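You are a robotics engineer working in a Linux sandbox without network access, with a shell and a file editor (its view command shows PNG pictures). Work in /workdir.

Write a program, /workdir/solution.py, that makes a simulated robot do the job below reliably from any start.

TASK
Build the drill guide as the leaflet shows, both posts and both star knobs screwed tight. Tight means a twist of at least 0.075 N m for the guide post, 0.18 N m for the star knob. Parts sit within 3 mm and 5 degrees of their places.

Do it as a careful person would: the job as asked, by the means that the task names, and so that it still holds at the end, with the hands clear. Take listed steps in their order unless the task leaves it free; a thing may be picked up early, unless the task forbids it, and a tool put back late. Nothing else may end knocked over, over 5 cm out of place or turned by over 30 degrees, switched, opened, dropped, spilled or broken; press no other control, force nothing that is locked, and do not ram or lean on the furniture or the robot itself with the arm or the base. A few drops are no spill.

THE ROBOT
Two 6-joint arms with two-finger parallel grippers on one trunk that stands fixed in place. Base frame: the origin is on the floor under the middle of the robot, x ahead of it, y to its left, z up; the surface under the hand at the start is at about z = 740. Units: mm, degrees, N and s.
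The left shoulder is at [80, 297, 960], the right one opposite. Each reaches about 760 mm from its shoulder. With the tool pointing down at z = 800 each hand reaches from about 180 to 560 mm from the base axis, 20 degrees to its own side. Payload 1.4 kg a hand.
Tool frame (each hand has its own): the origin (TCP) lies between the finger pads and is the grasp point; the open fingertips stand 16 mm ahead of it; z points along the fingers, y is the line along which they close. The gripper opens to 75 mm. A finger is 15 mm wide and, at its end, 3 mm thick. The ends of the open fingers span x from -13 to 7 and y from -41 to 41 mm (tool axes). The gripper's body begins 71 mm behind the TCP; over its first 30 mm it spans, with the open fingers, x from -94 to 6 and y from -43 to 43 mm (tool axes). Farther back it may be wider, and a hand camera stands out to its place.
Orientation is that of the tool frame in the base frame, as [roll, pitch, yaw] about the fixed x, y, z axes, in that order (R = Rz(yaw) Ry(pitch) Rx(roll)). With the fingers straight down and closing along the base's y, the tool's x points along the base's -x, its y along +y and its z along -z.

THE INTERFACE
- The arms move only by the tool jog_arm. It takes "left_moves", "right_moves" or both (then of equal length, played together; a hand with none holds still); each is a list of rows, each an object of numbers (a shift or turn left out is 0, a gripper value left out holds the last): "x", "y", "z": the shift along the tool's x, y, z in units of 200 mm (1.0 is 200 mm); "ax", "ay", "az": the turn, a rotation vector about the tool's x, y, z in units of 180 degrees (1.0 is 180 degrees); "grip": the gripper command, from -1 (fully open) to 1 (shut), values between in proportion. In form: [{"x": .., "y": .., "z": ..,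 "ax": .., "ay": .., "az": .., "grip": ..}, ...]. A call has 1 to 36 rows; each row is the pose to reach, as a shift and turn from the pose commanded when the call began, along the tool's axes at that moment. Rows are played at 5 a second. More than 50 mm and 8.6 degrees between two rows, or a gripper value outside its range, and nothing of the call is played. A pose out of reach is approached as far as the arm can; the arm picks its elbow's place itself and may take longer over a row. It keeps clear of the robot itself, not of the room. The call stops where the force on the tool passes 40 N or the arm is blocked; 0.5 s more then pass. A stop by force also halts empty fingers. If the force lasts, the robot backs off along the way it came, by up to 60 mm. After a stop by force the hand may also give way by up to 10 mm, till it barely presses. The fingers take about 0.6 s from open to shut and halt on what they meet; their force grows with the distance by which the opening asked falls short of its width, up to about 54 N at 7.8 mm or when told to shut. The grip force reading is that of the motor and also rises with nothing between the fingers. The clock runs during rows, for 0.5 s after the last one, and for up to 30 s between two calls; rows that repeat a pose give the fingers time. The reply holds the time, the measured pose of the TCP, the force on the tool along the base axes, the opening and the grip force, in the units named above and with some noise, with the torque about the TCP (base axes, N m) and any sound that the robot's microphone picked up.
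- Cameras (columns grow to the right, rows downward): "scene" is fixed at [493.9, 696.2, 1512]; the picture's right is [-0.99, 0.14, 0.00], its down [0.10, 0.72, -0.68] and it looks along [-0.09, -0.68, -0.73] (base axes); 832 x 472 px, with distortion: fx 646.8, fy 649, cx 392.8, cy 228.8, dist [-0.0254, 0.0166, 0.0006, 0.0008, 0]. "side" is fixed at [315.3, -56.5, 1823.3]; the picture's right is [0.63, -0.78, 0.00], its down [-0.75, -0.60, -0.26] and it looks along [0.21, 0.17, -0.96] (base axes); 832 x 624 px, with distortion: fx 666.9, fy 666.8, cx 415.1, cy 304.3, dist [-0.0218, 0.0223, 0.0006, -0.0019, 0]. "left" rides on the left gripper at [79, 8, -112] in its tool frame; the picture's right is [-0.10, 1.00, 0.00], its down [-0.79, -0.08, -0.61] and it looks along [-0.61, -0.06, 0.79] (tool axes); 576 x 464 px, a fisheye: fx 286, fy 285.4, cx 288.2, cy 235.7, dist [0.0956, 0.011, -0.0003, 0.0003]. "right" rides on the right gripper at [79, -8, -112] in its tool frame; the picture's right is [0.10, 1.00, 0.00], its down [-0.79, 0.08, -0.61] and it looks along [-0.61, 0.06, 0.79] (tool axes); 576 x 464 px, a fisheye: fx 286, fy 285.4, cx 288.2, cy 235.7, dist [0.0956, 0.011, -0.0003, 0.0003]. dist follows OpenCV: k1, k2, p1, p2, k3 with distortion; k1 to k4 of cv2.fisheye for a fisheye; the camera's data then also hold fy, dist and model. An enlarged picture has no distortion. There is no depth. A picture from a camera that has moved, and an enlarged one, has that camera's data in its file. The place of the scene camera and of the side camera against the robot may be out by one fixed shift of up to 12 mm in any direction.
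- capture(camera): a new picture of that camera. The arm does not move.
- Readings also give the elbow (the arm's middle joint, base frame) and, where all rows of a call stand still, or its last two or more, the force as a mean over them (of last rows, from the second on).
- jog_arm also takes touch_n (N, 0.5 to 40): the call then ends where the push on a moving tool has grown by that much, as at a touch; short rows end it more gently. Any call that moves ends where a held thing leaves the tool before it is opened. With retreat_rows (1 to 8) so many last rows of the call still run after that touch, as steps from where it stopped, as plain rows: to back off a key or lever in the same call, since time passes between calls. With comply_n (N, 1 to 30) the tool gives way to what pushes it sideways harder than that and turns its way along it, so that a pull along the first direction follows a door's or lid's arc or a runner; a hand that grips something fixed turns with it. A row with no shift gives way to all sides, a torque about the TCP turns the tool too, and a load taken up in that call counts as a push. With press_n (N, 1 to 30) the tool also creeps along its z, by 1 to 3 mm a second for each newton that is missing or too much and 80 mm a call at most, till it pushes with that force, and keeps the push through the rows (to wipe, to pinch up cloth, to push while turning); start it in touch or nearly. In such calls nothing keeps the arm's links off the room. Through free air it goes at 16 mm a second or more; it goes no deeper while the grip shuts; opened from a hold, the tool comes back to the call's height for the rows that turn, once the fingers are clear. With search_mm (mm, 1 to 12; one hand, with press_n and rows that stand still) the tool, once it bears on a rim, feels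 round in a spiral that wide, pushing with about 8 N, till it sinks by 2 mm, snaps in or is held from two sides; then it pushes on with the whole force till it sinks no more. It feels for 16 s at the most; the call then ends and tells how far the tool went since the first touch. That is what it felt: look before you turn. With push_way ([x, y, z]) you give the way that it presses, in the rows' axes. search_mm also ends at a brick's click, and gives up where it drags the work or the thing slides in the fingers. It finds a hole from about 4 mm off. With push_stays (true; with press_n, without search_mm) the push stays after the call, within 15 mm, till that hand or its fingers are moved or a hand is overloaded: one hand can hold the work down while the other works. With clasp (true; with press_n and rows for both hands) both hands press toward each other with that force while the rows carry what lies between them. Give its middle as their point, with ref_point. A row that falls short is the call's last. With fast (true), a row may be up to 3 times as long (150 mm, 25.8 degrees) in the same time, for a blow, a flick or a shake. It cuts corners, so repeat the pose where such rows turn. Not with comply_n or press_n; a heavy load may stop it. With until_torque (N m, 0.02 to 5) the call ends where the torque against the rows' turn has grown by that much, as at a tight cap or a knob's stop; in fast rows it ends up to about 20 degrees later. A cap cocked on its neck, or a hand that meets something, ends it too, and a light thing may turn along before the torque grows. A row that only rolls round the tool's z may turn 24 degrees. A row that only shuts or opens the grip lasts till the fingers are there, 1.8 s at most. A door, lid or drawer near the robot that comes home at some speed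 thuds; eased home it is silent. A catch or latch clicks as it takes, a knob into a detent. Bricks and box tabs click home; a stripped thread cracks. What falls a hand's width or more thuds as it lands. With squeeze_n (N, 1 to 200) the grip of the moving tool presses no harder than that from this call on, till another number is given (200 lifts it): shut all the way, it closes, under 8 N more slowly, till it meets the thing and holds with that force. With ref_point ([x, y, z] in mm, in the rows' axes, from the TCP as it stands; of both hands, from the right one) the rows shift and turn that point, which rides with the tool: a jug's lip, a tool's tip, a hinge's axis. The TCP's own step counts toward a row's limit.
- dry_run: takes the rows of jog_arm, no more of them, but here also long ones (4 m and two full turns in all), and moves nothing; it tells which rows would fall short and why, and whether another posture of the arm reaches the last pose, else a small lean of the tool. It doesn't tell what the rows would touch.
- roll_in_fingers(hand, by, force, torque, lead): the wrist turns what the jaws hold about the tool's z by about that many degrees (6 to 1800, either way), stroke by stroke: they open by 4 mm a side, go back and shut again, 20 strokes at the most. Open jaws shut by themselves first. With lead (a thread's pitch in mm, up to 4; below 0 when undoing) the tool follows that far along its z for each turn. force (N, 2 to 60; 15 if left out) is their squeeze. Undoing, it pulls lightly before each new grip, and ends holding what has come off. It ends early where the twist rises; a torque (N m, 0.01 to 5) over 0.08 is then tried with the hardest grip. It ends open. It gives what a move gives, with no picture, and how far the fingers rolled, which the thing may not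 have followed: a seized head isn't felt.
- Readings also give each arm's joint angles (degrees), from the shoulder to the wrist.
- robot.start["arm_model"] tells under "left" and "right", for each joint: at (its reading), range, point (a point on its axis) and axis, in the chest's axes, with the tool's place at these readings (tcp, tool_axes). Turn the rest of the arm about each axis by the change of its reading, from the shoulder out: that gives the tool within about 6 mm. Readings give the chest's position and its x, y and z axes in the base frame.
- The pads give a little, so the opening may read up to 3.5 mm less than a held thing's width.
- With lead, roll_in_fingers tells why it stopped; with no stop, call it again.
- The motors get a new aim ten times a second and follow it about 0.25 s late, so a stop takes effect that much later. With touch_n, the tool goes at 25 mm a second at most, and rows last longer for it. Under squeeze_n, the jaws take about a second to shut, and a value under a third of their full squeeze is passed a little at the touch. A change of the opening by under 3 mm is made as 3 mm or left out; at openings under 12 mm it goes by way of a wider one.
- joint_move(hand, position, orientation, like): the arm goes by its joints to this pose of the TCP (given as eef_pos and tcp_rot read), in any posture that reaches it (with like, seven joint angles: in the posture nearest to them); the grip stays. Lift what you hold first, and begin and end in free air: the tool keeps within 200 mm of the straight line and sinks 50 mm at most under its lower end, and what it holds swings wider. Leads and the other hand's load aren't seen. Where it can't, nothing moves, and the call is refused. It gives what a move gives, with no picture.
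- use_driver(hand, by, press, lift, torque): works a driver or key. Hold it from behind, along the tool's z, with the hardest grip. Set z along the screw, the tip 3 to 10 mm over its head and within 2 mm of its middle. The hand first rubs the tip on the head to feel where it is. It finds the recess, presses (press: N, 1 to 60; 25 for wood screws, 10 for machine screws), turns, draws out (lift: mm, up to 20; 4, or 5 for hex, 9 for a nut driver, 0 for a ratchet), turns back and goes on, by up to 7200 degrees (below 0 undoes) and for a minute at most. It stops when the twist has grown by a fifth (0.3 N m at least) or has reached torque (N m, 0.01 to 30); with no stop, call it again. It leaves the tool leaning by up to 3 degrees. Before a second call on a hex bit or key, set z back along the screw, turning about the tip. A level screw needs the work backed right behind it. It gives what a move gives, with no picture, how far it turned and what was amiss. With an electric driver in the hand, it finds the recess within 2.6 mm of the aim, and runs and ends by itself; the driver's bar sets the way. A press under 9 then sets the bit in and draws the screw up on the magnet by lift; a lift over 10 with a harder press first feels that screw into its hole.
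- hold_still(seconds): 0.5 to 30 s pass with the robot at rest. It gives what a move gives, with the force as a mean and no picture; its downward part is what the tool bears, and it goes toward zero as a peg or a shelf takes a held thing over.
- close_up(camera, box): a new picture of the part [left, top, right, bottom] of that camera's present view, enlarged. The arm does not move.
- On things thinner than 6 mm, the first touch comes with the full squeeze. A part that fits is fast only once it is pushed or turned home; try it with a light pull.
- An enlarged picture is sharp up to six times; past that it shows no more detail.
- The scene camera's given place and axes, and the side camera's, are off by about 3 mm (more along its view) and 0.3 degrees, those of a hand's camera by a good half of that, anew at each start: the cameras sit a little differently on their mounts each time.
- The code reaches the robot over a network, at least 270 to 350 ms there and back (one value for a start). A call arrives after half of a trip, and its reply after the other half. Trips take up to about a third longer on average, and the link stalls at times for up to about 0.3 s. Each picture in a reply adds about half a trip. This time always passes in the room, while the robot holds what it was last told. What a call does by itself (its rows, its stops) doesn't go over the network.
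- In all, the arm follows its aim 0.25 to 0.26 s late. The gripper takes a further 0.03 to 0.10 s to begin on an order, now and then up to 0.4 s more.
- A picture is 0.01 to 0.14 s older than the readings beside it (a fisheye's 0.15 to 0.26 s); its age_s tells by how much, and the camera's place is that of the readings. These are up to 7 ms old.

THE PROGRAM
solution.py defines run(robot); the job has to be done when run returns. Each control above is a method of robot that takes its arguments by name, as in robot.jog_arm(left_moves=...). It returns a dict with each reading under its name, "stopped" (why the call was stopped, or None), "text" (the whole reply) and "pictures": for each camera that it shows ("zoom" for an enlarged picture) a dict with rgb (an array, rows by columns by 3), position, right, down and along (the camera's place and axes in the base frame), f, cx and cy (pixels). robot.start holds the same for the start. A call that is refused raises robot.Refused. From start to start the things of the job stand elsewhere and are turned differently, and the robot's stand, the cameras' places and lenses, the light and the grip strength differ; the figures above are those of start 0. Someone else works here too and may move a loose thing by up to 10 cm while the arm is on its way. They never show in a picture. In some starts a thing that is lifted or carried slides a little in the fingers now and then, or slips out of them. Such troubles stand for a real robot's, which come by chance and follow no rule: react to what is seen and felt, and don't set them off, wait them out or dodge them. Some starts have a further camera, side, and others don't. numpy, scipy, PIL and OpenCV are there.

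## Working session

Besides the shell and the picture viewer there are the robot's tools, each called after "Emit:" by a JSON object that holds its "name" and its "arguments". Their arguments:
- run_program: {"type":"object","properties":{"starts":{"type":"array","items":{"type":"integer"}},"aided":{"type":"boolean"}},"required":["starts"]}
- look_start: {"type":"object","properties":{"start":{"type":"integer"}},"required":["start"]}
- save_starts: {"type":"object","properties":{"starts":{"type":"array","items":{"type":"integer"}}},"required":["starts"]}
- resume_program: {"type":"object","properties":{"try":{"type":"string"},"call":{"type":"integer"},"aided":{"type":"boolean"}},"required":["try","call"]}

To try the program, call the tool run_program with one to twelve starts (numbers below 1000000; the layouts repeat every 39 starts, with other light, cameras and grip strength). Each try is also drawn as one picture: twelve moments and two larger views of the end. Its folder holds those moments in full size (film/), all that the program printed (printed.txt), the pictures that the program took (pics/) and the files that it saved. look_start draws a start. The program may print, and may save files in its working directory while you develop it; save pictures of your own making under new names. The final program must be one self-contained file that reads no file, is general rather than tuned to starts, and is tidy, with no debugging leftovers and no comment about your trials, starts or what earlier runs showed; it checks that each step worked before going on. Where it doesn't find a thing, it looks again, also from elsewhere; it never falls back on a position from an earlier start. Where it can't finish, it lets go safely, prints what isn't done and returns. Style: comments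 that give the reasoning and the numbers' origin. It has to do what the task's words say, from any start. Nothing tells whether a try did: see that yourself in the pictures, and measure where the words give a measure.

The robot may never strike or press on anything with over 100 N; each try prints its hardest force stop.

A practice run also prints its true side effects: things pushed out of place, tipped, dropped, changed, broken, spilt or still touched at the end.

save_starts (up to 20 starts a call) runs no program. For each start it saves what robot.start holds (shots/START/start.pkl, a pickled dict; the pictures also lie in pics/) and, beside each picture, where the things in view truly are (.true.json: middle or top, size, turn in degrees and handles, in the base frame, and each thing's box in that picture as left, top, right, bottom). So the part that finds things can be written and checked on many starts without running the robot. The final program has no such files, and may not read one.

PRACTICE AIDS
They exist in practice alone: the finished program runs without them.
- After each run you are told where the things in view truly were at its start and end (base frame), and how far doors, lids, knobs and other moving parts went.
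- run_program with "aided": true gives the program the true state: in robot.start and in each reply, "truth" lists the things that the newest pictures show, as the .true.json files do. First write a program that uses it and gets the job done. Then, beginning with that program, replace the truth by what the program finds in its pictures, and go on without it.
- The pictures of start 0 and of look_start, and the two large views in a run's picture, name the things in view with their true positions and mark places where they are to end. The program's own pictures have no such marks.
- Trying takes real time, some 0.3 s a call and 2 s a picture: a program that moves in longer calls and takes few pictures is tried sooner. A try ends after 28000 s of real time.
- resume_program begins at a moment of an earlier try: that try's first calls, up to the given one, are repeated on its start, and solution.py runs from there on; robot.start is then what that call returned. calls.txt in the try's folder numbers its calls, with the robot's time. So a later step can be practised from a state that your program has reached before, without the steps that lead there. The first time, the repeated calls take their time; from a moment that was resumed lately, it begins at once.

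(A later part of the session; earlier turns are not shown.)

```bash
cd /workdir; cat src/e_hands.py
```

```text
# ---------------------------------------------------------------------------------------------
# Taking parts and putting them in place
# ---------------------------------------------------------------------------------------------

TILTS = (0, 10, 20, 28, 36, 44, 52)
ALL_ROUND = range(0, 360, 10)
ACROSS = [a + b for a in (0, 180) for b in range(-50, 51, 10)]      # fingers clear of the two posts
CREEP = 3.3     # mm that a press of 6 N or more goes through free air in each row but the first


class Grip:
    """How a kind of part is held: its width between the pads, how high over its foot the fingers
    end, the squeeze, the hand's best tilt, and the ways that it may point in the part's frame.
    A part that has fallen over is held at one of the waists, which are heights over its foot."""

    def __init__(self, width, low, squeeze, waists, tilt=10, azimuths=ALL_ROUND, lobes=0, flat=0):
        self.width, self.low, self.squeeze, self.waists = width, low, squeeze, waists
        self.tilt, self.azimuths = tilt, azimuths
        # Six-sided things: how much wider they are over their corners, and an azimuth that meets two flats.
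        self.lobes, self.flat = lobes, flat
        self.opening = min(width + lobes + 14, 75)

    def holds(self, gap):
        """Whether fingers that stopped at this gap are on the part. The pads give by up to 3.5 mm."""
        return self.width - 4 < gap < self.width + self.lobes + 2

    def way(self, azimuth, tilt, height=None):
        """The tool's pose in the part's frame."""
        c, s = np.cos(tilt * DEG), np.sin(tilt * DEG)
        if height is None and self.low is None:     # a post: its top is to stay 13 mm from the gripper
            height = POST_LENGTH - 46 / c - TIP[2] * c
        elif height is None:    # the fingertip's lowest corner is 4 mm beyond TIP and 6 mm aside
            height = self.low + 4 * c + 6 * s
        return tool_pose(UP * height, azimuth, tilt) @ shift(*-TIP)

    def choices(self, T):
        """The cost, and the arguments for way(), of each hold on a part in the pose T; cheapest first."""
        if lean(T) < 12:
            holds = itertools.product(self.azimuths, TILTS, [None])
        else:
            # The fingers have to close level, and to come from above.
            slopes = {a: abs((T @ spun(a))[2, 1]) for a in self.azimuths}
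            level = [a for a in slopes if slopes[a] < max(0.1, min(slopes.values()) + 0.01)]
            holds = [hold for hold in itertools.product(level, range(-180, 180, 6), self.waists)
                     if (T @ self.way(*hold))[2, 2] < -0.55]
        costs = [(((tilt - self.tilt) / 12) ** 2 + bool(self.lobes) * (((azimuth - self.flat + 30) % 60 - 30) / 15) ** 2,
                  (azimuth, tilt, height)) for azimuth, tilt, height in holds]
        return sorted(costs, key=lambda pair: pair[0])


# At a tilt of 10 degrees a push from below goes through the wrist's axes. At other tilts the soft
# wrist gives way, and the part is carried sideways. Seats and springs want more tilt: with it the
# hand can take them farther down their posts.
GRIPS = {
    "base": Grip(57.7, 10.2, 54, [], 8, ACROSS),    # by the rim round its pocket
    "insert": Grip(44, 13.5, 35, [12, 18]), "bush": Grip(18.8, 22.5, 40, [25]),
    "post": Grip(12, None, 45, [90]), "seat": Grip(26, 2.5, 25, [7], 30), "spring": Grip(19.4, 28, 18, [32], 20),
    "carriage": Grip(10, 89, 54, [96], 15, lobes=1.5, flat=30),     # by its shank
    "yoke": Grip(71.7, 3, 40, [8], 10, ACROSS),
    "knob": Grip(25.5, 7, 35, [13], lobes=4),
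}


class Place:
    """Where a part belongs, in the frame of the base. Coming down, the part has to pass narrow gates:
    each is the height of a rim in the work, and the play that the part has there. They stand at
    each x in mouths, and meet the part at under above its foot. A threaded part stands short of
    home by thread until it is screwed."""

    def __init__(self, base, kind, x, z, gates, mouths=None, under=0.0, thread=0.0):
        self.base, self.kind, self.local = base, kind, shift(x, 0, z)
        self.under, self.thread = under, thread
        self.gates = [(level - z - under, play) for level, play in gates]
        self.entry = self.gates[0][0]
        self.mouths = [shift(m, 0, gates[0][0]) for m in mouths or [x]]
        self.turns = (0, 180) if mouths else ALL_ROUND
        self.falls = kind in ("seat", "spring")     # it is let go on its post, and slides home
        self.part, self.tries, self.done = None, 0, False

    @property
    def pose(self):
        return self.base.pose @ self.local

    def watched(self):
        """For each mouth, the corners of the space round it."""
        corners = list(itertools.product((-13, 13), (-13, 13), (-10, 22)))
        return [apply(self.base.pose @ mouth, corners) for mouth in self.mouths]

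    def miss(self, part):
        """How far the part is from here: mm sideways, mm above, and degrees of lean."""
        T = inv(self.pose) @ part.pose
        return norm(T[:2, 3]), T[2, 3], lean(T)


class Hands(Finder):
    # Planning --------------------------------------------------------------------------------

    def ease(self, arm, poses, gap, close):
        """How well the arm can work at all these poses: 0 with 14 mm of room, a straight wrist and
        a bent elbow. With the elbow nearly straight, its play puts the hand 5 mm off, unseen."""
        postures = [arm.posture(T) for T in poses]
        if any(q is None for q in postures):
            return -np.inf
        room = min(self.room(arm, q, gap, 14, close, alone=True) for q in postures)
        if room < 2:
            return -np.inf
        q = postures[0]
        cramped = any(arm.posture(T, 8) is None for T in poses)
        stretched = max(4.5 - min(arm.bend(q) for q in postures) / (10 * DEG), 0)
        return 6 * np.log(room / 14) - 1.5 * abs(q[5]) - 2 * abs(q[4] - np.pi / 2) - 2 * cramped - stretched ** 2

    def ease_of_taking(self, arm, part, T):
        """For the tool at the pose T."""
        close = [part, part.parent] + self.of_kind("rest") * (part.kind == "carriage")
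        return self.ease(arm, [T, shift(z=35) @ T], GRIPS[part.kind].opening, close)

    def ease_of_putting(self, part, place, arm, way):
        """For the tool at that pose in the frame of the place."""
        close = [part] + [t for t in self.family(place.base)
                          if t.kind != "post" or abs(t.local[0, 3] - place.local[0, 3]) < 70]
        heights = place.entry + 22, place.entry - 45 if place.falls else 0
        return self.ease(arm, [shift(z=h) @ place.pose @ way for h in heights], GRIPS[part.kind].opening, close)

    def plan(self, part, ease_of_leaving, turns):
        """The best score, arm and pose of the tool in the part's frame, for taking the part and leaving
        it elsewhere with one of these turns about its own axis; and that turn."""
        grip, best = GRIPS[part.kind], (-np.inf, None, None, None)
        for arm in sorted(self.arms, key=lambda a: norm(a.shoulder - part.middle)):
            @functools.cache
            def leaving(*hold):
                return ease_of_leaving(arm, grip.way(*hold))

            for cost, (azimuth, tilt, height) in grip.choices(part.pose):
                if -cost - 1 < best[0]:
                    break
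                way = grip.way(azimuth, tilt, height)
                score = self.ease_of_taking(arm, part, part.pose @ way) - cost
                if score > best[0]:
                    ease, turn = max((leaving((azimuth + turn) % 360, tilt, height), turn) for turn in turns)
                    if score + ease > best[0]:
                        best = score + ease, arm, way, turn
                        hold = azimuth, tilt, height  # DBG
            if best[0] > -8:
                break
        best[1] and self.note("plan", part.kind, best[1].side, best[0], hold)  # DBG
        return best

    def watch_from_aside(self, helper, points, things, keep_off):
        """Brings the free hand's camera to see the points from another side than the working hand's,
        whose shapes at work are keep_off. False, with the hand parked, if there is no such place."""
        middle = points.mean(0)
        first = unit((middle - self.other(helper).camera.pose[:3, 3]) * [1, 1, 0])
        solids = self.other(helper).solids() + [(t.shape, t.pose) for t in self.things if t not in things]
        rated = []
        for azimuth, dip, far in itertools.product(range(-120, 121, 12), (15, 25, 38, 52), (220, 275, 330, 390)):
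            way = apply(spun(azimuth), [np.cos(dip * DEG), 0, -np.sin(dip * DEG)])
            # The points are to appear 20 degrees above the picture's middle, clear of the fingers.
            T = tool_pose((0, 0, 0), azimuth, 90 - dip - 18)
            T = shift(*(middle - far * way - apply(T, helper.mount[:3, 3]))) @ T
            q = helper.posture(T)
            if q is not None and q[2] < 148 * DEG:      # folded farther, the arm meets the trunk
                across = abs(cross(first, unit(way * [1, 1, 0]))[2])
                rated.append((min(across, 0.95) - abs(dip - 25) / 150 - far / 600 - 0.05 * abs(q[5])
                              - hidden(points, middle - far * way, solids).mean(), T, q))
        blocked = []
        for _, T, q in sorted(rated, key=lambda r: -r[0]):
            if (len(blocked) < 5 and all(norm(q - other) > 25 * DEG for other in blocked)
                    and self.room(helper, q, 75) > 25 and clearance(helper.solids(q, 75), keep_off, 45) >= 45):
                with contextlib.suppress(Blocked):
                    self.travel(helper, T, 75, persist=False)
                    self.note("viewpoint", _, q / DEG)  # DBG
                    return True
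                blocked.append(q)
        self.note("no viewpoint")  # DBG
        self.park(helper)
        return False

    # Taking and setting down -----------------------------------------------------------------

    @staticmethod
    def way_out(part, T):
        """Tall things are come at and left along the fingers, as their tops are in the way above."""
        tall = part.kind in ("post", "spring") or (part.kind == "seat" and part.root.kind == "base")
        return -T[:3, 2] if tall else UP

    def back_off(self, arm, part, distance=30):
        self.move(arm, shift(*(distance * self.way_out(part, arm.pose))) @ arm.pose, pace=0.3)

    def grasp(self, arm, part, way):
        """Takes the part with the tool at that pose in the part's frame, and lifts it clear."""
        grip, expected = GRIPS[part.kind], part.middle
        out = self.way_out(part, part.pose @ way)
        self.park(self.other(arm))
        self.travel(arm, shift(*(50 * out)) @ part.pose @ way, grip.opening)
        # It, or something beside it, may have been moved while the hand was on its way.
        part.loosen(spread(1 if part.parent else 3, 0, 0, 2 * bool(part.shape.period)))
        self.scan(arm)
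        if not self.look(arm, [part], border=25):
            raise Lost(part)
        if norm(part.middle - expected) > 25 or self.ease_of_taking(arm, part, part.pose @ way) == -np.inf:
            raise Failed("things have moved round the %s" % part.kind)
        for height, within, pace in ((20, 1.2, 0.5), (0, 0.8, 0.3)):
            self.settle(arm, shift(*(height * out)) @ part.pose @ way, within, pace=pace)
            if not self.look(arm, [part], doubts=(2,)) and part.missed:
                self.back_off(arm, part, 50 - height)
                raise Lost(part)
        self.settle(arm, part.pose @ way, 1.5, pace=0.3)
        self.tell(part)  # DBG
        self.note("at grasp", difference(part.pose @ way, arm.pose) * [1, 1, 1, 57, 57, 57], arm.force)  # DBG
        self.set_gap(arm, 0, squeeze_n=grip.squeeze)
        self.note("closed", arm.gap, self.reply[arm.side + "_gripper_force"], arm.force)  # DBG
        if not grip.holds(arm.gap):
            self.set_gap(arm, grip.opening)
            self.back_off(arm, part, 50)
            raise Lost(part, "did not come between the fingers")
        out = part.pose[:3, 2] if part.parent else UP
        part.hand_over(arm)
        arm.held, arm.source = part, part.pose
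        self.belief.loosen(part, spread(0.8, 0.5, 0.7, 2 * bool(part.shape.period)))
        self.move(arm, shift(*(45 * out)) @ arm.pose, pace=0.3, rest=2)
        part.doubt(1)
        self.look(arm, [part], doubts=(4, 12))
        self.note("lifted", arm.gap, arm.force, difference(inv(way), part.local) * [1, 1, 1, 57, 57, 57])  # DBG
        self.tell(part)  # DBG

    def lower(self, arm, goal, force=6):
        """Creeps down to the true pose goal, or until the hand pushes with that force."""
        for _ in range(5):
            before = arm.read
            path = arm.as_read(goal)[:3, 3] - before[:3, 3]
            depth = min(-path[2], 60)
            self.jog(arm, [arm.aim], rest=max(round(depth / CREEP), 1), press_n=force,
                     push_way=(unit(path) @ before[:3, :3]).tolist())
            self.note("  lower", depth, difference(before, arm.read) * [1, 1, 1, 57, 57, 57], arm.force)  # DBG
            gone = before[2, 3] - arm.read[2, 3]
            if gone < 15 or -path[2] - gone < 12:
                break

    def set_down(self, arm, T):
        """Leaves the held part on the table, in the pose T."""
        part = arm.held
        self.travel(arm, shift(z=30) @ T @ inv(part.local))
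        part.doubt(1)
        self.look(arm, [part], doubts=(4, 12))
        self.move(arm, shift(z=8) @ T @ inv(part.local), pace=0.3)
        self.lower(arm, shift(z=-10) @ T @ inv(part.local))
        arm.held = None
        self.set_gap(arm, GRIPS[part.kind].opening, rest=2)
        # Let go at a slant, a squat part rights itself.
        part.put(None, part.shape.resting(apply(T, part.shape.bounds[0]), heading(T[:, 0]), 0) if lean(T) < 25 else T,
                 np.zeros(6))
        part.loosen(spread(4, 0.1, 0.05, 3 * bool(part.shape.period)) if lean(T) < 25 else spread(6, 3, 6, 8))
        self.back_off(arm, part, 50)
        if not self.look(arm, [part], border=25, doubts=(8,)):
            raise Lost(part)
        self.tell(part)  # DBG

    def carry(self, part, poses):
        """Takes the part to that of the poses on the table which is easiest for the hands, turned
        about its own axis in any way that leaves it the same. False if none can be reached."""
        def plan(T):
            def ease(arm, way):
                return self.ease_of_taking(arm, part, T @ way) if abs((T @ way)[2, 1]) < 0.15 else -np.inf

            return *self.plan(part, ease, (0, 180) if part.shape.period == 180 else ALL_ROUND), T

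        _, arm, way, turn, T = max(map(plan, poses), key=lambda p: p[0])
        if arm:
            self.grasp(arm, part, way)
            self.set_down(arm, T @ spun(turn))
        return bool(arm)

    # Putting ---------------------------------------------------------------------------------

    def guides(self, place):
        """The parts of the work that show best where the place is."""
        kinds = ("base", "post", "yoke") if place.mouths[0][2, 3] > POST_LENGTH else ("base", "insert")
        return [t for t in self.family(place.base) if t.kind in kinds]

    def put(self, arm, place):
        """Brings the held part over its place, lines it up by both hands' cameras, lowers it and lets go."""
        part, base, helper, guides = arm.held, place.base, self.other(arm), self.guides(place)
        # After a try that failed, the hand comes from a somewhat other side.
        ease, turn = max((self.ease_of_putting(part, place, arm, spun(turn) @ inv(part.local))
                          + self.random.normal(0, min(place.tries, 1)), turn) for turn in place.turns)
        place.tries += 1
        if ease == -np.inf:
            self.set_down(arm, arm.source)
            raise Failed("the %s lay too badly in the fingers" % part.kind)

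        def goal(height):
            return shift(z=height) @ place.pose @ spun(turn) @ inv(part.local)

        def tell(tag):  # DBG
            T = inv(place.pose @ spun(turn)) @ part.pose  # DBG
            self.note("  " + tag, T[:3, 3], rotvec(T) / DEG, "F", arm.force, "gap", arm.gap)  # DBG

        def aside():
            """The worst sideways miss of the part at the mouths."""
            T = inv(place.pose @ spun(turn)) @ part.pose
            ends = np.array([(mouth[0, 3] - place.local[0, 3], 0, place.under) for mouth in place.mouths])
            return norm((apply(T, ends) - ends)[:, :2]).max()

        def above():
            return place.miss(part)[1]

        def overview(looking):
            """Whether the work was seen."""
            found = [t for eye in looking for t in self.look(eye, guides + [part], border=20, doubts=(4, 12))]
            return any(t in guides for t in found)

        def line_up(gate, play):
            self.settle(arm, goal(gate + 9), 1.5, apply(part.local, place.under * UP), pace=0.3)
            if gate == place.entry:
                for eye, points in itertools.product(eyes, place.watched()):
                    self.look(eye, guides + [part], points, 20, (3,))
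            tell("seen")  # DBG
            # A joint that reverses sticks for a while and bends the path. So every correction is
            # made on the way down, and the hand goes up again if the last one is not enough.
            for height in (6, 3.8, 2.4, 1.2, 9, 6, 3.8, 2.4, 1.2):
                self.move(arm, goal(gate + height), pace=0.3)
                self.note("    step", height, "%.2f %.2f" % (aside(), above() - gate))  # DBG
                if above() < gate + 3.5 and aside() < play / 2:
                    break
            tell("hover")  # DBG

        self.travel(arm, goal(place.entry + 22))
        base.doubt(1)
        part.doubt(2)
        eyes, seen = [arm], overview([arm])
        postures = [arm.posture(goal(h), -10) for h in (place.entry, max(place.entry - 100, 0))]
        at_work = [solid for q in postures if q is not None for solid in arm.solids(q)]
        if self.watch_from_aside(helper, np.vstack(place.watched()), guides + [part], at_work):
            eyes.append(helper)
            seen |= overview([helper])
        if not seen:
            raise Lost(base)
        lowest = place.thread
        if place.falls:
            # The hand can follow only until the top of the post nears the gripper.
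            lowest = place.gates[-1][0] - 6
            while (q := arm.posture(goal(lowest - 2), 2)) is not None and self.room(arm, q, None, 10, guides) > 7:
                lowest -= 2
        gates = list(place.gates)
        for attempt in itertools.count():
            gate, play = gates[0]
            line_up(gate, play)
            self.lower(arm, goal(gates[1][0] + 14 if gates[1:] else lowest - 8 * (not place.falls)))
            tell("down")  # DBG
            if gates[1:] and above() < gate - 8:
                gates.pop(0)
                continue
            if place.falls and not gates[1:]:
                # If it has caught on the post's shoulder, it tips in once it is free.
                self.note("  CAUGHT" if above() > gate - 4 else "  passed")  # DBG
                if above() > gate - 4:
                    self.move(arm, shift(z=2) @ arm.pose, pace=0.3)
                break
            base.doubt(1 + aside() / 2)
            part.doubt(1)
            seen = overview(eyes)
            if seen and lowest + 3 < above() < gate - 5 and aside() < 4:
                # It is in, and rubs: the hand goes to where the part now points, and pushes harder.
                self.note("  RUBS", above())  # DBG
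                self.move(arm, goal(above()), pace=0.3)
                self.lower(arm, goal(lowest - 8), 10)
                base.doubt(1)
                seen = overview(eyes)
            tell("checked")  # DBG
            if seen and above() < lowest + 3 and aside() < 4:
                break
            self.note("  STUCK", above())  # DBG
            if not seen or aside() > 4 or attempt > 7:
                self.move(arm, shift(z=max(place.entry + 22 - above(), 0)) @ arm.pose, pace=0.3)
                raise Failed("the %s would not go in" % part.kind) if seen else Lost(base)
            self.move(arm, shift(z=max(gate + 12 - above(), 0)) @ arm.pose, pace=0.3)
            base.doubt(0.7)
            part.doubt(0.7)
        arm.held = None
        self.set_gap(arm, GRIPS[part.kind].opening, rest=2)
        part.put(base, place.local @ shift(z=place.thread) @ spun(turn), np.zeros(6))
        base.doubt(1)
        self.back_off(arm, part)
        self.confirm(place, part, eyes)

    def confirm(self, place, part, eyes):
        """Looks whether the part that was let go has settled in its place, or hangs at a gate."""
        poses = [part.local] + [shift(z=gate - place.thread) @ part.local for gate, _ in place.gates if gate > 15]
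        sigma = spread(0.7, 1.5, 1.5, 2 * bool(part.shape.period))
        points = np.vstack([apply(place.base.pose @ T, part.shape.skin) for T in poses[:1] + poses[-1:]])
        views = [self.picture(eye, points, 25) for eye in eyes]
        for view in views:
            self.fit(view, self.guides(place), doubts=(4,))
        supports = []
        for T in poses:
            with self.belief.trial():
                part.put(place.base, T, sigma)
                supports.append(sum(part.support for view in views if self.fit(view, [part])))
        part.put(place.base, poses[np.argmax(supports)], sigma)
        for view in views:
            self.fit(view, [part])
        off, above, tilt = place.miss(part)
        self.note("released", supports, np.array(place.miss(part)), self.true(part))  # DBG
        if not any(supports):
            lost = Lost(part, "is not in its place")
            self.forget(part)
            raise lost
        if off > 3 or above > place.thread + 3 or tilt > 6:
            raise Failed("the %s has not settled in its place" % part.kind)
        place.part, part.fitted = part, True

    # Screwing --------------------------------------------------------------------------------

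    def sweep(self, arm, place):
        """The best strokes round the part's axis: their score, tilt, first azimuth and length."""
        part, grip, best = place.part, GRIPS[place.kind], (0, 0, 0, 0)
        close = [part] + [t for t in self.family(place.base) if t.kind == "yoke"]
        for tilt in TILTS[:5]:
            poses = [shift(*place.pose[:3, 3]) @ grip.way(a, tilt) for a in ALL_ROUND]
            postures = [arm.posture(T) for T in poses]
            free = [q is not None and arm.posture(shift(z=35) @ T) is not None and arm.bend(q) > 35 * DEG
                    and self.room(arm, q, grip.opening, 16, close, True, part) > 15 for T, q in zip(poses, postures)]
            for i in np.flatnonzero(free):
                n = 0
                while n < 16 and free[i - n - 1]:
                    n += 1
                roll = abs(postures[i - n // 2][5])
                best = max(best, (10 * n - 2.5 * abs(tilt - 10) - 10 * roll, tilt, 10 * i, 10 * n))
        return best

    def screw(self, place, pitch, tight, squeeze):
        """Turns the part clockwise, stroke by stroke, until it is home and the fingers slip on it."""
        part, grip = place.part, GRIPS[place.kind]
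        (_, tilt, first, span), arm = max(((self.sweep(arm, place), arm) for arm in self.arms), key=lambda s: s[0])
        self.note("sweep", arm.side, tilt, first, span)  # DBG
        if span < 30:
            raise Failed("no room to turn the %s" % part.kind)
        helper, guides = self.other(arm), [t for t in self.family(place.base) if t.kind in ("base", "yoke")]

        def way(turned):
            return shift(*place.pose[:2, 3], part.pose[2, 3]) @ grip.way(first - turned, tilt)

        def arc(start, end):
            return [arm.as_read(way(a)) for a in np.linspace(start, end, 2 + int(abs(end - start) / 7.9))[1:]]

        def stroke(length, **options):
            """Grips, turns, lets go and goes back. Returns how far it turned before a stop, or None."""
            place.base.doubt(1.2)
            self.belief.loosen(part, spread(0.05, 0.4, 0.1, 30 * bool(part.shape.period)))
            if not self.look(arm, guides + [part], doubts=(5,)):
                self.back_off(arm, part)
                raise Lost(place.base)
            self.settle(arm, way(0), 1.2, TIP, pace=0.5)
            self.set_gap(arm, 0, squeeze_n=squeeze, rest=0)
            if not grip.holds(arm.gap):
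                self.set_gap(arm, grip.opening)
                self.back_off(arm, part)
                raise Failed("the fingers did not close on the %s" % part.kind)
            before = arm.pose
            stopped = self.jog(arm, arc(0, length), rest=0, press_n=8, push_way=(-arm.read[2, :3]).tolist(), **options)
            turned = -difference(before, arm.pose)[5] / DEG
            self.note("stroke", squeeze, "%.0f" % turned, bool(stopped), self.reply[arm.side + "_wrist_torque"][2], "dz %.1f" % (arm.pose[2, 3] - before[2, 3]), "gap", arm.gap, "left %.2f" % place.miss(part)[1], self.true(part), self.true(place.base))  # DBG
            self.jog(arm, [arm.aim] + arc(turned, 0), grip.opening, rest=0)
            part.local = part.local @ shift(z=-np.clip(place.miss(part)[1], 0, pitch * turned / 360)) @ spun(-turned)
            return turned if stopped else None

        def is_home():
            """Twice the twist may also stop the hand early in the thread, so the height is measured anew."""
            self.belief.loosen(part, spread(0, 1.5, 0, 0))
            for eye in eyes:
                self.look(eye, guides + [part], foot, 20, (4,))
            self.note("  home?", place.miss(part)[1], part.support)  # DBG
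            return place.miss(part)[1] < 2

        self.park(helper)
        self.travel(arm, shift(*(30 * self.way_out(part, way(0)))) @ way(0), grip.opening)
        at_work = [solid for a in np.linspace(0, span, 7) for solid in arm.solids(arm.posture(way(a), -10))]
        foot = apply(place.pose, list(itertools.product((-16, 16), (-16, 16), (-5, 25))))
        eyes = [arm] + [helper] * self.watch_from_aside(helper, foot, guides + [part], at_work)
        stops = 0
        for _ in range(int(1.5 * place.thread / pitch * 360 / span) + 5):
            turned = stroke(span, until_torque=tight)
            stops = 0 if turned is None else stops + 1 if turned < 45 else 1
            if stops >= 2 and is_home():
                break
        else:
            if not is_home():
                self.back_off(arm, part)
                raise Failed("the %s does not go down its thread" % part.kind)
        # The torque reading is too rough to trust alone. Fingers that slip at this squeeze give
        # about twice the twist that is asked, and the thread bears much more.
        for _ in range(2):
            stroke(min(span, 65 if grip.lobes else 40))
        self.back_off(arm, part)
        self.note("screwed", np.array(place.miss(part)), self.true(part))  # DBG
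```

```bash
cd /workdir; cat src/f_job.py; cat dev/dbg.py dev/x9.py dev/sim.py; cat lg.sh ed.py build.sh
```

```text
# ---------------------------------------------------------------------------------------------
# The job
# ---------------------------------------------------------------------------------------------

POST_TOP = BOSS_TOP - POST_FOOT + POST_LENGTH
SHOULDER = BOSS_TOP - POST_FOOT + POST_SHOULDER
# The pitch in mm, the rise of the twist that ends a stroke in N m, and the squeeze in N. The task
# asks for 0.075 and 0.18 N m.
THREADS = {"post": (1.5, 0.1, 40), "knob": (1.0, 0.2, 24)}
# Here both hands reach the tops of both posts with the fingers nearly upright.
WORK_SPOT = np.array([360.0, 0.0])


class Job(Hands):
    def __init__(self, robot):
        super().__init__(robot)
        self.steps = []

    @staticmethod
    def leaflet(base):
        """The leaflet's steps, in their order. The play at a gate includes the chamfers."""
        both = (-POST_X, POST_X)
        return ([Place(base, "insert", 0, POCKET_FLOOR, [(16, 1.9)]), Place(base, "bush", 0, 9, [(29, 2.0)])]
                + [Place(base, "post", x, BOSS_TOP - POST_FOOT, [(BOSS_TOP, 1.7)], thread=4.8) for x in both]
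                + [Place(base, "seat", x, BOSS_TOP, [(POST_TOP, 4), (SHOULDER, 1.2)]) for x in both]
                + [Place(base, "spring", x, BOSS_TOP + 14, [(POST_TOP, 4), (SHOULDER, 2)]) for x in both]
                + [Place(base, "carriage", 0, 46, [(POST_TOP, 3.5), (SHOULDER, 1.5)], both, under=49),
                   Place(base, "yoke", 0, SHOULDER + 0.7, [(POST_TOP, 0.9)], both)]
                + [Place(base, "knob", x, SHOULDER + 16.7, [(POST_TOP, 1.0)], thread=6.3) for x in both])

    def persist(self, action, *arguments, tries=8):
        """Does a step, and begins it anew after a trouble; what was lost is sought first."""
        lost = None
        for left in reversed(range(tries)):
            try:
                if lost:
                    self.search(lost.kind, lost.near)
                return action(*arguments)
            except Failed as trouble:
                self.note("FAILED", trouble)  # DBG
                if not left:
                    raise
                print("Trying again:", trouble)
                lost = trouble if isinstance(trouble, Lost) else None

    def free_room(self, part, T, enough):
        """How far the part, in the pose T, would be from all other things."""
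        return clearance([(part.shape, T)], [(t.shape, t.pose) for t in self.things if t is not part], enough)

    def draw_base_near(self):
        """Sets the bare base square before the robot, where there is room round it."""
        if not self.of_kind("base"):
            self.search("base", WORK_SPOT)
        base = self.of_kind("base")[0]

        def cost(T):
            askew = np.arcsin(abs(T[0, 0])) / DEG
            return norm(T[:2, 3] - WORK_SPOT) + askew + 3 * (35 - self.free_room(base, T, 35))

        poses = [base.shape.resting(WORK_SPOT + (x, y), turn, 0) for x in range(-40, 61, 20)
                 for y in range(-60, 61, 20) for turn in (75, 90, 105)]
        T = min((T for T in poses if self.free_room(base, T, 35) > 15), key=cost, default=base.pose)
        self.note("spot", T[:2, 3], heading(T[:, 0]), cost(T), cost(base.pose))  # DBG
        for arm in self.arms:
            if arm.held:
                return self.set_down(arm, T @ spun(180 * (base.pose[:3, 0] @ T[:3, 0] < 0)))
        if cost(T) < cost(base.pose) - 25:
            self.carry(base, [T])

    def rearrange(self, part):
        """Lays a part that can't be built in as it lies somewhere handier, and as upright as may be.
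        The table leaves the hand about 85 degrees to swing through, so a part that is upside down
        is laid on its side first."""
        spots = []
        for side in (1, -1):
            points = [np.array([x, side * y]) for x in range(280, 481, 40) for y in range(160, 361, 40)]
            spots.append(max(points, key=lambda p: self.free_room(part, part.shape.resting(p, 0, 0), 90)
                             - norm(p - [380, side * 260]) / 5))
        standing = {"post": (), "carriage": (), "spring": (0,), "bush": (0,)}.get(part.kind, (0, 10, 18))
        for tilt in (*standing, *((90, 102) if lean(part.pose) > 45 else ())):
            poses = [part.shape.resting(spot, azimuth, tilt) for spot in spots
                     for azimuth in range(0, 360, 45 if tilt else 360)]
            if self.carry(part, poses):
                return True
        return False

    def fetch(self, place):
        """Returns the arm that holds a part for the place, picking one up if need be."""
        for arm in self.arms:
            if arm.held:
                return arm
        for moves_left in (3, 2, 1, 0):
            if not self.loose(place.kind):
                self.search(place.kind, place.pose[:3, 3])
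            parts = self.loose(place.kind)
            # One that hangs in the work has to be dealt with first.
            parts = [part for part in parts if part.root is place.base] or parts
            (score, arm, way, _), part = max(
                ((self.plan(part, functools.partial(self.ease_of_putting, part, place), place.turns), part)
                 for part in parts), key=lambda pair: pair[0][0])
            if score > -30 or not moves_left or not self.rearrange(part):
                break
        if arm is None:
            raise Failed("no hand can bring a %s to its place" % place.kind)
        self.grasp(arm, part, way)
        return arm

    def build_in(self, place):
        if place.part is None:
            self.put(self.fetch(place), place)
        if place.thread:
            self.screw(place, *THREADS[place.kind])
        place.done = True

    def build(self):
        self.persist(self.survey, tries=2)
        self.persist(self.draw_base_near, tries=5)
        self.steps = self.leaflet(self.of_kind("base")[0])
        for place in self.steps:
            self.note("=====", place.kind)  # DBG
            self.persist(self.build_in, place)

    def clear_away(self):
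        """Puts back what a hand still holds, and takes both hands away from the work."""
        for arm in self.arms:
            with contextlib.suppress(Failed):
                if arm.held:
                    self.set_down(arm, arm.source)
            with contextlib.suppress(Failed):
                self.park(arm)


def run(robot):
    job = Job(robot)
    try:
        job.build()
    except Failed as trouble:
        print("Stopped:", trouble)
    job.clear_away()
    undone = [place.kind for place in job.steps if not place.done] if job.steps else ["the whole guide"]
    print("Not done: " + ", ".join(undone) if undone else "The drill guide is built.")
import sys; sys.path.insert(0,'/workdir/dev')
from core import *
import pickle,time
np.set_printoptions(suppress=True,linewidth=200,precision=2)
KIND={'drill guide base':'base','centre insert':'insert','spring seat':'seat','top yoke':'yoke','chuck carriage':'carriage','star knob':'knob','return spring':'spring','guide post':'post','drill bush':'bush','post rack':'rack','carriage rest':'rest'}
def overlay(view,things,blockers,path=None,k=2,col=(0,255,0),img=None):
    if img is None:
        g=(view.rgb/255.)**0.7*255
        img=cv2.resize(g.astype(np.uint8),None,fx=k,fy=k,interpolation=cv2.INTER_CUBIC)
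    for t in things:
        if t.kind=='rest': continue
        try: px=Fit(view,t,lambda:blockers(t)).outline(spacing=4)[0]
        except Exception as e: continue
        for x,y in px[view.within(px,0)]:
            cv2.circle(img,(int((x+.5)*k),int((y+.5)*k)),1 if k>1 else 0,col,-1)
    if path: cv2.imwrite(path,img[...,::-1])
    return img

import os
class Dev:
    """Mixed into the job in practice runs."""
    _log=None; _n=0; calls=0; clock=0; truth={}; DRAW=True
    def note(s,*a):
        if Dev._log is None: Dev._log=open('log.txt','w')
        print('%3d %5.0f'%(s.calls,s.clock),*[np.round(x,2) if isinstance(x,(float,np.ndarray,list)) and not (isinstance(x,list) and x and not isinstance(x[0],float)) else x for x in a],file=Dev._log,flush=True)
    def call(s,name,**kw):
        r=super().call(name,**kw); s.calls+=1; s.clock=r.get('clock',s.clock)
        if r.get('stopped'): s.note('   STOP',name,r['stopped'][:110])
        for line in r['text'].split('\n'):
            if name not in('capture','close_up') and not line.startswith(('left','right','chest','clock','stopped')): s.note('   TEXT',line[:150])
        if 'truth' in r:
            s.truth=r['truth']; s.watch_truth()
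        s.reply=r
        return r
    _last={}
    def watch_truth(s):
        # logs things that moved or tipped while no hand held their kind
        for kind in set(KIND.values()):
            now=[x for x in s.truth if KIND.get(x['name'])==kind]
            old=Dev._last.setdefault(kind,[])
            held=any(a.held and a.held.kind==kind for a in s.arms)
            for x in now:
                c=np.array(x['centre'])
                near=[o for o in old if norm(np.array(o['centre'])-c)<4 and abs((o.get('tilt') or 0)-(x.get('tilt') or 0))<8]
                if not near:
                    if not held and len(old)>=COUNTS.get(kind,1): s.note('   TRUTH moved',kind,x['centre'],'tilt',x.get('tilt'),'yaw',x['yaw'])
                    old.append(x)
                else: near[0].update(x) if held else None
    def draw(s,view,things,found):
        if not s.DRAW: return
        bl=lambda t:s.blockers(view.arm,t)
        img=overlay(view,found,bl,k=1); img=overlay(view,[t for t in things if t not in found],bl,k=1,col=(255,0,255),img=img)
        os.makedirs('ov',exist_ok=True); Dev._n+=1; cv2.imwrite('ov/%04d_%s%d.jpg'%(s.calls,view.arm.side[0],Dev._n%10),img[...,::-1],[1,92])
    def tell(s,t):
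        c=apply(t.pose,t.shape.bounds[0]); tr=[x for x in s.truth if KIND.get(x['name'])==t.kind]
        x=min(tr,key=lambda x:norm(np.array(x['centre'])-c)) if tr else None
        s.note('  ',t.kind,'believed',c,'foot %.1f lean %.1f'%(t.pose[2,3],lean(t.pose)),*(['true',x['centre'],x['foot_top_z'],x.get('tilt'),x['yaw']] if x else []))
    def true(s,t):
        c=apply(t.pose,t.shape.bounds[0]); tr=[x for x in s.truth if KIND.get(x['name'])==t.kind]
        x=min(tr,key=lambda x:norm(np.array(x['centre'])-c)) if tr else None
        return x and '%s z%d t%s y%d'%([int(v) for v in x['centre'][:2]],x['foot_top_z'][0],x.get('tilt'),x['yaw'])
    def checkpoint(s,tag):
        r,s.robot=s.robot,None; rep,s.reply=getattr(s,'reply',None),None
        pickle.dump(s.__dict__,open('ck_%s.pkl'%tag,'wb')); s.robot=r; s.reply=rep; s.note('CHECKPOINT',tag,'call',s.calls)
    @classmethod
    def restore(cls,robot,run,tag):
        s=cls.__new__(cls); s.__dict__.update(pickle.load(open(f'/workdir/runs/{run}/ck_{tag}.pkl','rb'))); s.robot=robot; return s
    def from_truth(s):
        for t in s.robot.start['truth']:
            if t['name'] in KIND:
                s.things.append(Thing(s.belief,KIND[t['name']],None,shift(*t['centre'][:2],t['foot_top_z'][0])@spun(t['yaw']),spread(1.5,.1,.05,1*bool(SHAPES[KIND[t['name']]].period)) if KIND[t['name']]!='post' else spread(1,.3,1,0)))
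        g=lambda k:[t for t in s.things if t.kind==k]
        if not g('rest'): s.things.append(Thing(s.belief,'rest',None,shift(z=-14)@g('carriage')[0].pose,spread(1,.1,.05,1)))
        for t in g('post')+g('bush'): t.hand_over(g('rack')[0])
        g('carriage')[0].hand_over(g('rest')[0])
from dbg import *
import traceback,resource
class J(Dev,Job): pass
def run(robot):
    s=J(robot); s.truth=robot.start.get('truth',{}); t0=time.time()
    try:
        try: s.build()
        except Failed as e: s.note('GAVE UP',e)
        s.clear_away()
    except Exception: s.note('CRASH',traceback.format_exc())
    s.note('END',sum(p.done for p in s.steps),'real %.0f cpu %.0f rss %d'%(time.time()-t0,time.process_time(),resource.getrusage(0).ru_maxrss/1000))
"""Kinematic dry run of the planning on the saved layouts."""
from dbg import *
import json,glob,traceback
def truth_of(n):
    out={}
    for f in glob.glob(f'/workdir/shots/{n}/pics/*.true.json'):
        d=json.load(open(f)); d=d if isinstance(d,list) else d.get('things',d)
        for t in d: out[(t['name'],tuple(t['centre']))]=t
    return list(out.values())
class Fake:
    class Refused(Exception): pass
    def __init__(s,n): s.start=pickle.load(open(f'/workdir/shots/{n}/start.pkl','rb'))
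class Dry(Job):
    def __init__(s,n,verbose=False):
        super().__init__(Fake(n)); s.n=n; s.log=[]; s.verbose=verbose; s.reply={a.side+k:[0,0,0] for a in s.arms for k in('_gripper_force','_wrist_torque')}; s.turned=0
        for a in s.arms: a.table_tint=0
    def note(s,*a):
        s.log.append(a)
        if s.verbose and a[0] in s.verbose: print(*a)
    def tell(s,t): pass
    def true(s,t): pass
    def survey(s):
        tr=[t for t in truth_of(s.n) if t['name'] in KIND]; g=lambda k:[t for t in tr if KIND[t['name']]==k]
        P=lambda t:shift(*t['centre'][:2],t['foot_top_z'][0])@spun(t['yaw'])
        for k in ('base','insert','seat','spring','carriage','yoke','knob'):
            for t in g(k): s.enter(k,P(t),list(s.things))
        b=np.array(g('bush')[0]['centre'][:2],float); ps=sorted((np.array(t['centre'][:2],float) for t in g('post')),key=lambda p:norm(p-b))
        s.enter('rack',shift(*ps[0],TABLE)@spun(heading(b-ps[0])),[])
        s.things.append(Thing(s.belief,'rest',None,shift(z=-14)@s.of_kind('carriage')[0].pose,np.zeros(6)))
        for arm,T in list(s.lookouts())[:4]: s.go_looking(arm,T)
    def jog(s,arm,aims,gap=None,pace=1,rest=1,free=True,**o):
        aims=list(aims); stop=None
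        if 'until_torque' in o:
            s.turned+=1
            if s.turned%4 in (3,0): aims=aims[:2]; stop='torque'
        if gap is not None: arm.gap=gap if gap else s.width
        for T in aims:
            q=arm.solve(T)
            if q is None: s.note('UNREACHABLE',arm.side,T[:3,3]); continue
            arm.q=q; arm.read=arm.aim=T; arm.swing=arm.swing_for(T); arm.effect=arm.effects(q)
        return stop
    def picture(s,arm,*a,**k): return arm
    def fit(s,view,things,*a,**k):
        for t in things: t.support=0.7
        return list(things)
    def scan(s,arm,fallen=None): return list(s.things)
    def grasp(s,arm,part,way): s.width=GRIPS[part.kind].width; super().grasp(arm,part,way)
    def put(s,arm,place): s.place=place; super().put(arm,place); s.place=None
    place=None
    def lower(s,arm,goal,force=6):
        floor=(s.place.pose[2,3]+s.place.thread if s.place else TABLE+0*goal[2,3])
        T=goal@arm.held.local; low=T[2,3] if s.place else apply(T,arm.held.shape.skin)[:,2].min()
        s.jog(arm,[shift(z=max(floor-low,0))@goal])
    def screw(s,place,*a):
        s.width=GRIPS[place.kind].width; place.part.local=place.local.copy(); s.turned=0; super().screw(place,*a)
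def summary(s):
    out=[]
    for a in s.log:
        if a[0]=='=====': out.append('|'+a[1][:2])
        elif a[0]=='plan': out.append('%s%.0f/%d'%(a[2][0],a[3],a[4][1]))
        elif a[0]=='viewpoint': out.append('v%.0f'%(10*a[1]))
        elif a[0]=='no viewpoint': out.append('NOVIEW')
        elif a[0]=='sweep': out.append('s%s%d/%d'%(a[1][0],a[2],a[4]))
        elif a[0]=='spot': out.append('%d,%d,%d'%(*a[1],a[2]))
        elif a[0]=='travel' and a[-1]<18: out.append('m%d'%a[-1])
        elif a[0] in('FAILED','UNREACHABLE'): out.append('[%s]'%' '.join(map(str,a)))
    return ' '.join(out)
if __name__=='__main__':
    import io
    for n in map(int,sys.argv[1:]):
        t0=time.time(); s=Dry(n); end='ok'
        try:
            with contextlib.redirect_stdout(io.StringIO()): s.build(); s.clear_away()
        except Failed as e: end='GAVE UP'
        except Exception: end=traceback.format_exc()
        print(n,end,'%.0fs'%(time.time()-t0),summary(s),flush=True)
#!/bin/bash
# lg.sh run from to [width] [extra pattern to drop]
grep -v -E "fit |travel|finger [0-9]|try |believed|after|step|guess|STOP.*torque grew${5:+|$5}" /workdir/runs/$1*/log.txt | sed -E 's/np.float64//g; s/ +/ /g; s/\[ /[/g; s/ \]/]/g' | awk -v a=${2:-0} -v b=${3:-99999} '$1>=a && $1<=b' | cut -c1-${4:-150}
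def sub(path, old, new, count=1):
    s=open('/workdir/src/'+path).read()
    assert old in s, (path, old[:70])
    open('/workdir/src/'+path,'w').write(s.replace(old,new,count))
def between(path,a,b,new):
    s=open('/workdir/src/'+path).read(); i=s.index(a); j=s.index(b,i) if b else len(s)
    open('/workdir/src/'+path,'w').write(s[:i]+new+s[j:])
#!/bin/bash
cd /workdir; cat src/*.py > dev/core.py; python3 -c "import sys; sys.path.insert(0,'dev'); import core"
```

```bash
cd /workdir; ls runs | grep 029; for s in 8; do grep -n "=====" runs/029_start$s/log.txt | tail -3; done; ./lg.sh 029_start8 0 9999 170 | awk '/===== carriage/{f=1} f' | head -90
```

```text
029_start0
029_start1
029_start10
029_start11
029_start12
029_start13
029_start14
029_start2
029_start4
029_start8
660:375   678 ===== spring
728:406   731 ===== spring
802:445   790 ===== carriage
445 790 ===== carriage
445 790 plan carriage right -5.38 (280, 36, None)
459 811 at grasp [-0.62 0.74 -1.48 0.05 0.19 0.09] [-6.8 -1.9 -0.4]
460 813 closed 9.9 56.5 [-0.42 0.47 0.39]
461 815 TRUTH moved rest [609. -124. 776.] tilt 0 yaw -73.0
462 815 lifted 9.2 [2.27 0.87 -4.98] [-0.45 -0.62 -0.62 -0. -0.05 0.01]
465 825 viewpoint 0.31 [10.39 -40.49 133.02 41.47 49.97 -31.86]
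471 827 seen [-2.1 4.24 106.88] [0.04 0.22 1.68] F [2.5 2.9 -2.5] gap 9.2
474 834 hover [-1.58 -0.59 99.71] [-0.15 0.17 -0.45] F [-3.7 -6. -7.3] gap 9.2
475 836 lower 14.9 [2.6 0.8 -17.6 0.08 0.01 0.16] [0.7 1.37 -1.87]
475 836 down [0.46 -1.33 82.02] [-0.09 0.1 -0.02] F [0.7 1.37 -1.87] gap 9.2
475 836 seen [0.46 -1.33 82.02] [-0.09 0.1 -0.02] F [0.7 1.37 -1.87] gap 9.2
484 848 hover [-0.45 -0.05 72.55] [0.1 0.14 -0.09] F [2.3 1.7 -2.6] gap 9.2
485 852 lower 60 [2.2 -0.8 -5.2 -0.08 -1.41 -0.18] [-0.6 1.53 3.39]
485 852 down [-2.17 -5.49 67.28] [-1.32 0.25 -0.33] F [-0.6 1.53 3.39] gap 9.2
487 852 checked [-0.03 -5.45 66.65] [-1.7 0.21 -0.08] F [-0.6 1.53 3.39] gap 9.2
487 852 STUCK 66.65
488 856 FAILED the carriage would not go in
491 860 viewpoint 0.3 [9. -40.7 132.7 43.17 49.17 -32.82]
497 862 seen [-0.21 5.76 108.44] [1.77 -0.15 0.06] F [0.5 2.6 -2.5] gap 9.2
500 868 hover [-0.69 0.72 100.3] [-0.04 0. 0.19] F [1.8 3.3 -2.8] gap 9.2
501 870 lower 15.59 [0.5 2. -16.6 0.09 -0.09 0.06] [0.73 1.71 -1.68]
501 870 down [0.51 -0.52 83.64] [-0.12 -0.07 0.14] F [0.73 1.71 -1.68] gap 9.2
502 872 seen [-0.79 -1.43 79.4] [-0.27 0.1 -0.43] F [-0.3 -0.1 -1.2] gap 9.2
511 883 hover [-0.67 -0.07 71.96] [-0.11 0.02 0.1] F [1.9 3.1 -3.2] gap 9.2
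512 888 lower 60 [2.4 0.3 -6.9 -0.09 -1.21 0.31] [-1.98 1.22 3.49]
512 888 down [-1.32 -5.39 64.95] [-1.31 0.14 0.34] F [-1.98 1.22 3.49] gap 9.2
514 888 checked [0.41 -5.78 63.26] [-1.63 -0.03 0.47] F [-1.98 1.22 3.49] gap 9.2
514 888 STUCK 63.26
515 892 FAILED the carriage would not go in
518 896 viewpoint 0.3 [9.34 -40.66 132.61 43.12 49.35 -32.59]
524 898 seen [-0.03 2.41 105.59] [0.41 -0.05 -0.08] F [1.3 0.7 -2.8] gap 9.2
527 905 hover [-0.89 -0.22 100.27] [-0. 0.15 -0.06] F [1.4 2.3 -1.5] gap 9.2
528 907 lower 15.48 [1.5 -0.1 -14.6 -0.1 -0.51 0.07] [2. 4.43 1.]
528 907 down [-1.48 -2.49 85.57] [-0.49 0.27 0.04] F [2. 4.43 1.] gap 9.2
532 912 seen [1.53 -0.08 80.94] [-0.26 -0.16 0.] F [2.1 -1.7 -6.2] gap 9.2
541 924 hover [-1.88 -1.84 70.69] [-0.49 0.22 -0.12] F [3.4 3.2 -2.4] gap 9.2
542 928 lower 60 [0.2 1.6 -12.7 0.6 -0.54 -0.36] [1.99 2.08 2.57]
542 928 down [0.19 -3.52 57.87] [-1.05 -0.35 -0.55] F [1.99 2.08 2.57] gap 9.2
544 928 checked [1.06 -7.19 57.55] [-1.5 -0.32 -0.28] F [1.99 2.08 2.57] gap 9.2
544 928 STUCK 57.55
545 932 FAILED the carriage would not go in
548 936 viewpoint 0.3 [9.61 -40.5 132.6 42.79 49.58 -32.28]
555 939 seen [-0.36 1.21 95.72] [0.14 -0.31 -0.19] F [-0.5 -0.1 -5.] gap 9.2
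558 947 hover [-0.5 0.29 99.38] [-0.08 0.06 0.16] F [2.6 4.1 -2.6] gap 9.2
559 948 lower 14.62 [0.9 0.1 -15.1 -0.08 -0.01 -0.16] [3.37 5.79 -0.98]
559 948 down [-0.69 -0.11 84.24] [-0.08 0.15 0.05] F [3.37 5.79 -0.98] gap 9.2
560 950 seen [-1.01 -0. 80.03] [-0.09 0.16 0.04] F [0.8 3. -2.9] gap 9.2
563 953 hover [-0.55 0.01 73.25] [0.11 0.11 -0.1] F [0.9 1.2 -2.6] gap 9.2
564 958 lower 60 [3.7 0.3 -52. -0.25 -0.53 0.35] [1.03 1.83 -1.11]
565 961 lower 29.17 [-0.5 0. -6.1 0.18 -0.18 0.03] [0.01 0.52 3.68]
565 961 down [-0.95 -3.44 15.06] [-0.53 0.21 0.45] F [0.01 0.52 3.68] gap 9.2
567 961 checked [4.03 -31.52 -47.11] [-0.65 -0. 0.38] F [0.01 0.52 3.68] gap 9.2
567 961 STUCK -47.11
568 966 TRUTH moved seat [345. 83. 923.] tilt 4 yaw -94.0
568 966 TRUTH moved seat [340. -37. 917.] tilt 4 yaw -103.0
568 966 TRUTH moved bush [343. 23. 912.] tilt 4 yaw -122.0
568 966 TRUTH moved post [344. -41. 987.] tilt 4 yaw -23.0
568 966 TRUTH moved post [349. 79. 993.] tilt 4 yaw -12.0
568 966 TRUTH moved spring [347. 82. 958.] tilt 4 yaw -134.0
568 966 TRUTH moved spring [343. -38. 952.] tilt 4 yaw -109.0
568 966 TRUTH moved base [342. 24. 900.] tilt 4 yaw -92.0
568 966 TRUTH moved insert [342. 24. 904.] tilt 4 yaw -71.0
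568 966 FAILED the carriage would not go in
569 968 TRUTH moved seat [322. 89. 932.] tilt 6 yaw -97.0
569 968 TRUTH moved seat [312. -31. 924.] tilt 6 yaw -106.0
569 968 TRUTH moved bush [318. 29. 920.] tilt 6 yaw -124.0
569 968 TRUTH moved post [316. -36. 993.] tilt 6 yaw -25.0
569 968 TRUTH moved post [327. 83. 1001.] tilt 6 yaw -15.0
569 968 TRUTH moved spring [325. 87. 966.] tilt 6 yaw -137.0
569 968 TRUTH moved spring [315. -33. 958.] tilt 6 yaw -112.0
569 968 TRUTH moved base [316. 30. 908.] tilt 6 yaw -95.0
569 968 TRUTH moved insert [317. 30. 912.] tilt 6 yaw -74.0
570 968 TRUTH moved seat [328. 87. 931.] tilt 4 yaw -93.0
570 968 TRUTH moved seat [325. -33. 924.] tilt 4 yaw -102.0
570 968 TRUTH moved bush [328. 28. 920.] tilt 4 yaw -121.0
570 968 TRUTH moved post [326. -37. 994.] tilt 4 yaw -22.0
570 968 TRUTH moved spring [330. 86. 966.] tilt 4 yaw -133.0
570 968 TRUTH moved spring [326. -34. 959.] tilt 4 yaw -109.0
570 968 TRUTH moved base [327. 28. 908.] tilt 4 yaw -92.0
570 968 TRUTH moved insert [327. 28. 912.] tilt 4 yaw -71.0
571 972 TRUTH moved seat [318. -31. 923.] tilt 5 yaw -105.0
571 972 TRUTH moved bush [322. 29. 919.] tilt 5 yaw -123.0
571 972 TRUTH moved post [320. -36. 992.] tilt 5 yaw -24.0
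571 972 TRUTH moved spring [319. -33. 957.] tilt 5 yaw -111.0
571 972 TRUTH moved base [321. 30. 907.] tilt 5 yaw -94.0
571 972 TRUTH moved insert [322. 30. 911.] tilt 5 yaw -73.0
571 972 viewpoint 0.35 [7.16 9.67 94.83 72.28 32.39 -85.96]
572 972 FAILED the base is no longer where it was
575 979 TRUTH moved seat [312. -28. 921.] tilt 6 yaw -107.0
```

```bash
cd /workdir; for s in 0 1 2 4 8 10 11 12 13 14; do echo "== $s"; awk '/=====/{k=$4} /CAUGHT|passed|RUBS|STUCK|FAILED|GAVE|CRASH/{printf "%s:%s%s ", substr(k,1,4), $3, ($3=="RUBS"||$3=="STUCK")?"("$4")":""} END{print ""}' runs/029_start$s/log.txt | cut -c1-700; grep "home?" runs/029_start$s/log.txt | awk '{printf "%s/%s ",$4,$5} END{print ""}'; done
```

```text
== 0
inse:FAILED inse:STUCK(34.97) inse:FAILED inse:STUCK(34.83) inse:FAILED inse:STUCK(34.21) inse:FAILED inse:STUCK(33.98) inse:FAILED inse:STUCK(27.27) inse:FAILED inse:STUCK(24.42) inse:FAILED inse:STUCK(7.24) inse:STUCK(7.19) seat:passed seat:passed spri:passed spri:passed 
0.46/0.87 -0.26/0.8 1.04/0.33 0.2/0.57 
== 1
seat:passed seat:passed spri:passed spri:passed 
0.91/0.68 0.27/0.85 0.42/0.46 -0.05/0.61 
== 2
seat:CAUGHT seat:passed spri:passed spri:passed 
0.37/0.11 0.26/0.86 0.77/0.19 -0.09/0.69 
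== 4
inse:FAILED bush:FAILED bush:FAILED bush:RUBS(4.43) bush:STUCK(4.36) bush:RUBS(4.5) bush:STUCK(4.27) bush:STUCK(20.36) bush:FAILED bush:STUCK(27.96) bush:FAILED bush:STUCK(14.53) bush:FAILED bush:STUCK(7.2) bush:FAILED bush:STUCK(27.0) bush:FAILED bush:STUCK(15.45) bush:FAILED bush:GAVE 

== 8
seat:passed seat:passed spri:passed spri:passed carr:STUCK(66.65) carr:FAILED carr:STUCK(63.26) carr:FAILED carr:STUCK(57.55) carr:FAILED carr:STUCK(-47.11) carr:FAILED carr:FAILED carr:FAILED carr:FAILED carr:FAILED carr:GAVE 
0.18/0.16 0.36/0.85 
== 10
inse:STUCK(2.71) inse:FAILED inse:STUCK(5.23) inse:FAILED inse:STUCK(19.4) inse:FAILED inse:STUCK(-2.21) inse:FAILED inse:STUCK(8.17) inse:FAILED inse:STUCK(-5.6) inse:FAILED inse:STUCK(-5.67) inse:FAILED inse:STUCK(-5.22) inse:FAILED inse:GAVE 

== 11
seat:passed seat:passed spri:passed spri:FAILED spri:FAILED spri:FAILED spri:FAILED spri:FAILED spri:FAILED spri:FAILED spri:FAILED spri:GAVE 
0.22/0.12 0.25/0.87 
== 12
inse:STUCK(7.22) inse:FAILED inse:STUCK(12.73) inse:FAILED inse:STOP inse:FAILED inse:FAILED inse:FAILED inse:FAILED inse:FAILED inse:FAILED inse:GAVE 

== 13
inse:FAILED inse:FAILED inse:FAILED inse:FAILED inse:FAILED inse:FAILED inse:FAILED inse:FAILED inse:GAVE 

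== 14
seat:passed seat:passed spri:passed spri:passed carr:FAILED 
1.03/0.73 0.45/0.78 0.22/0.26 0.05/0.35 
```

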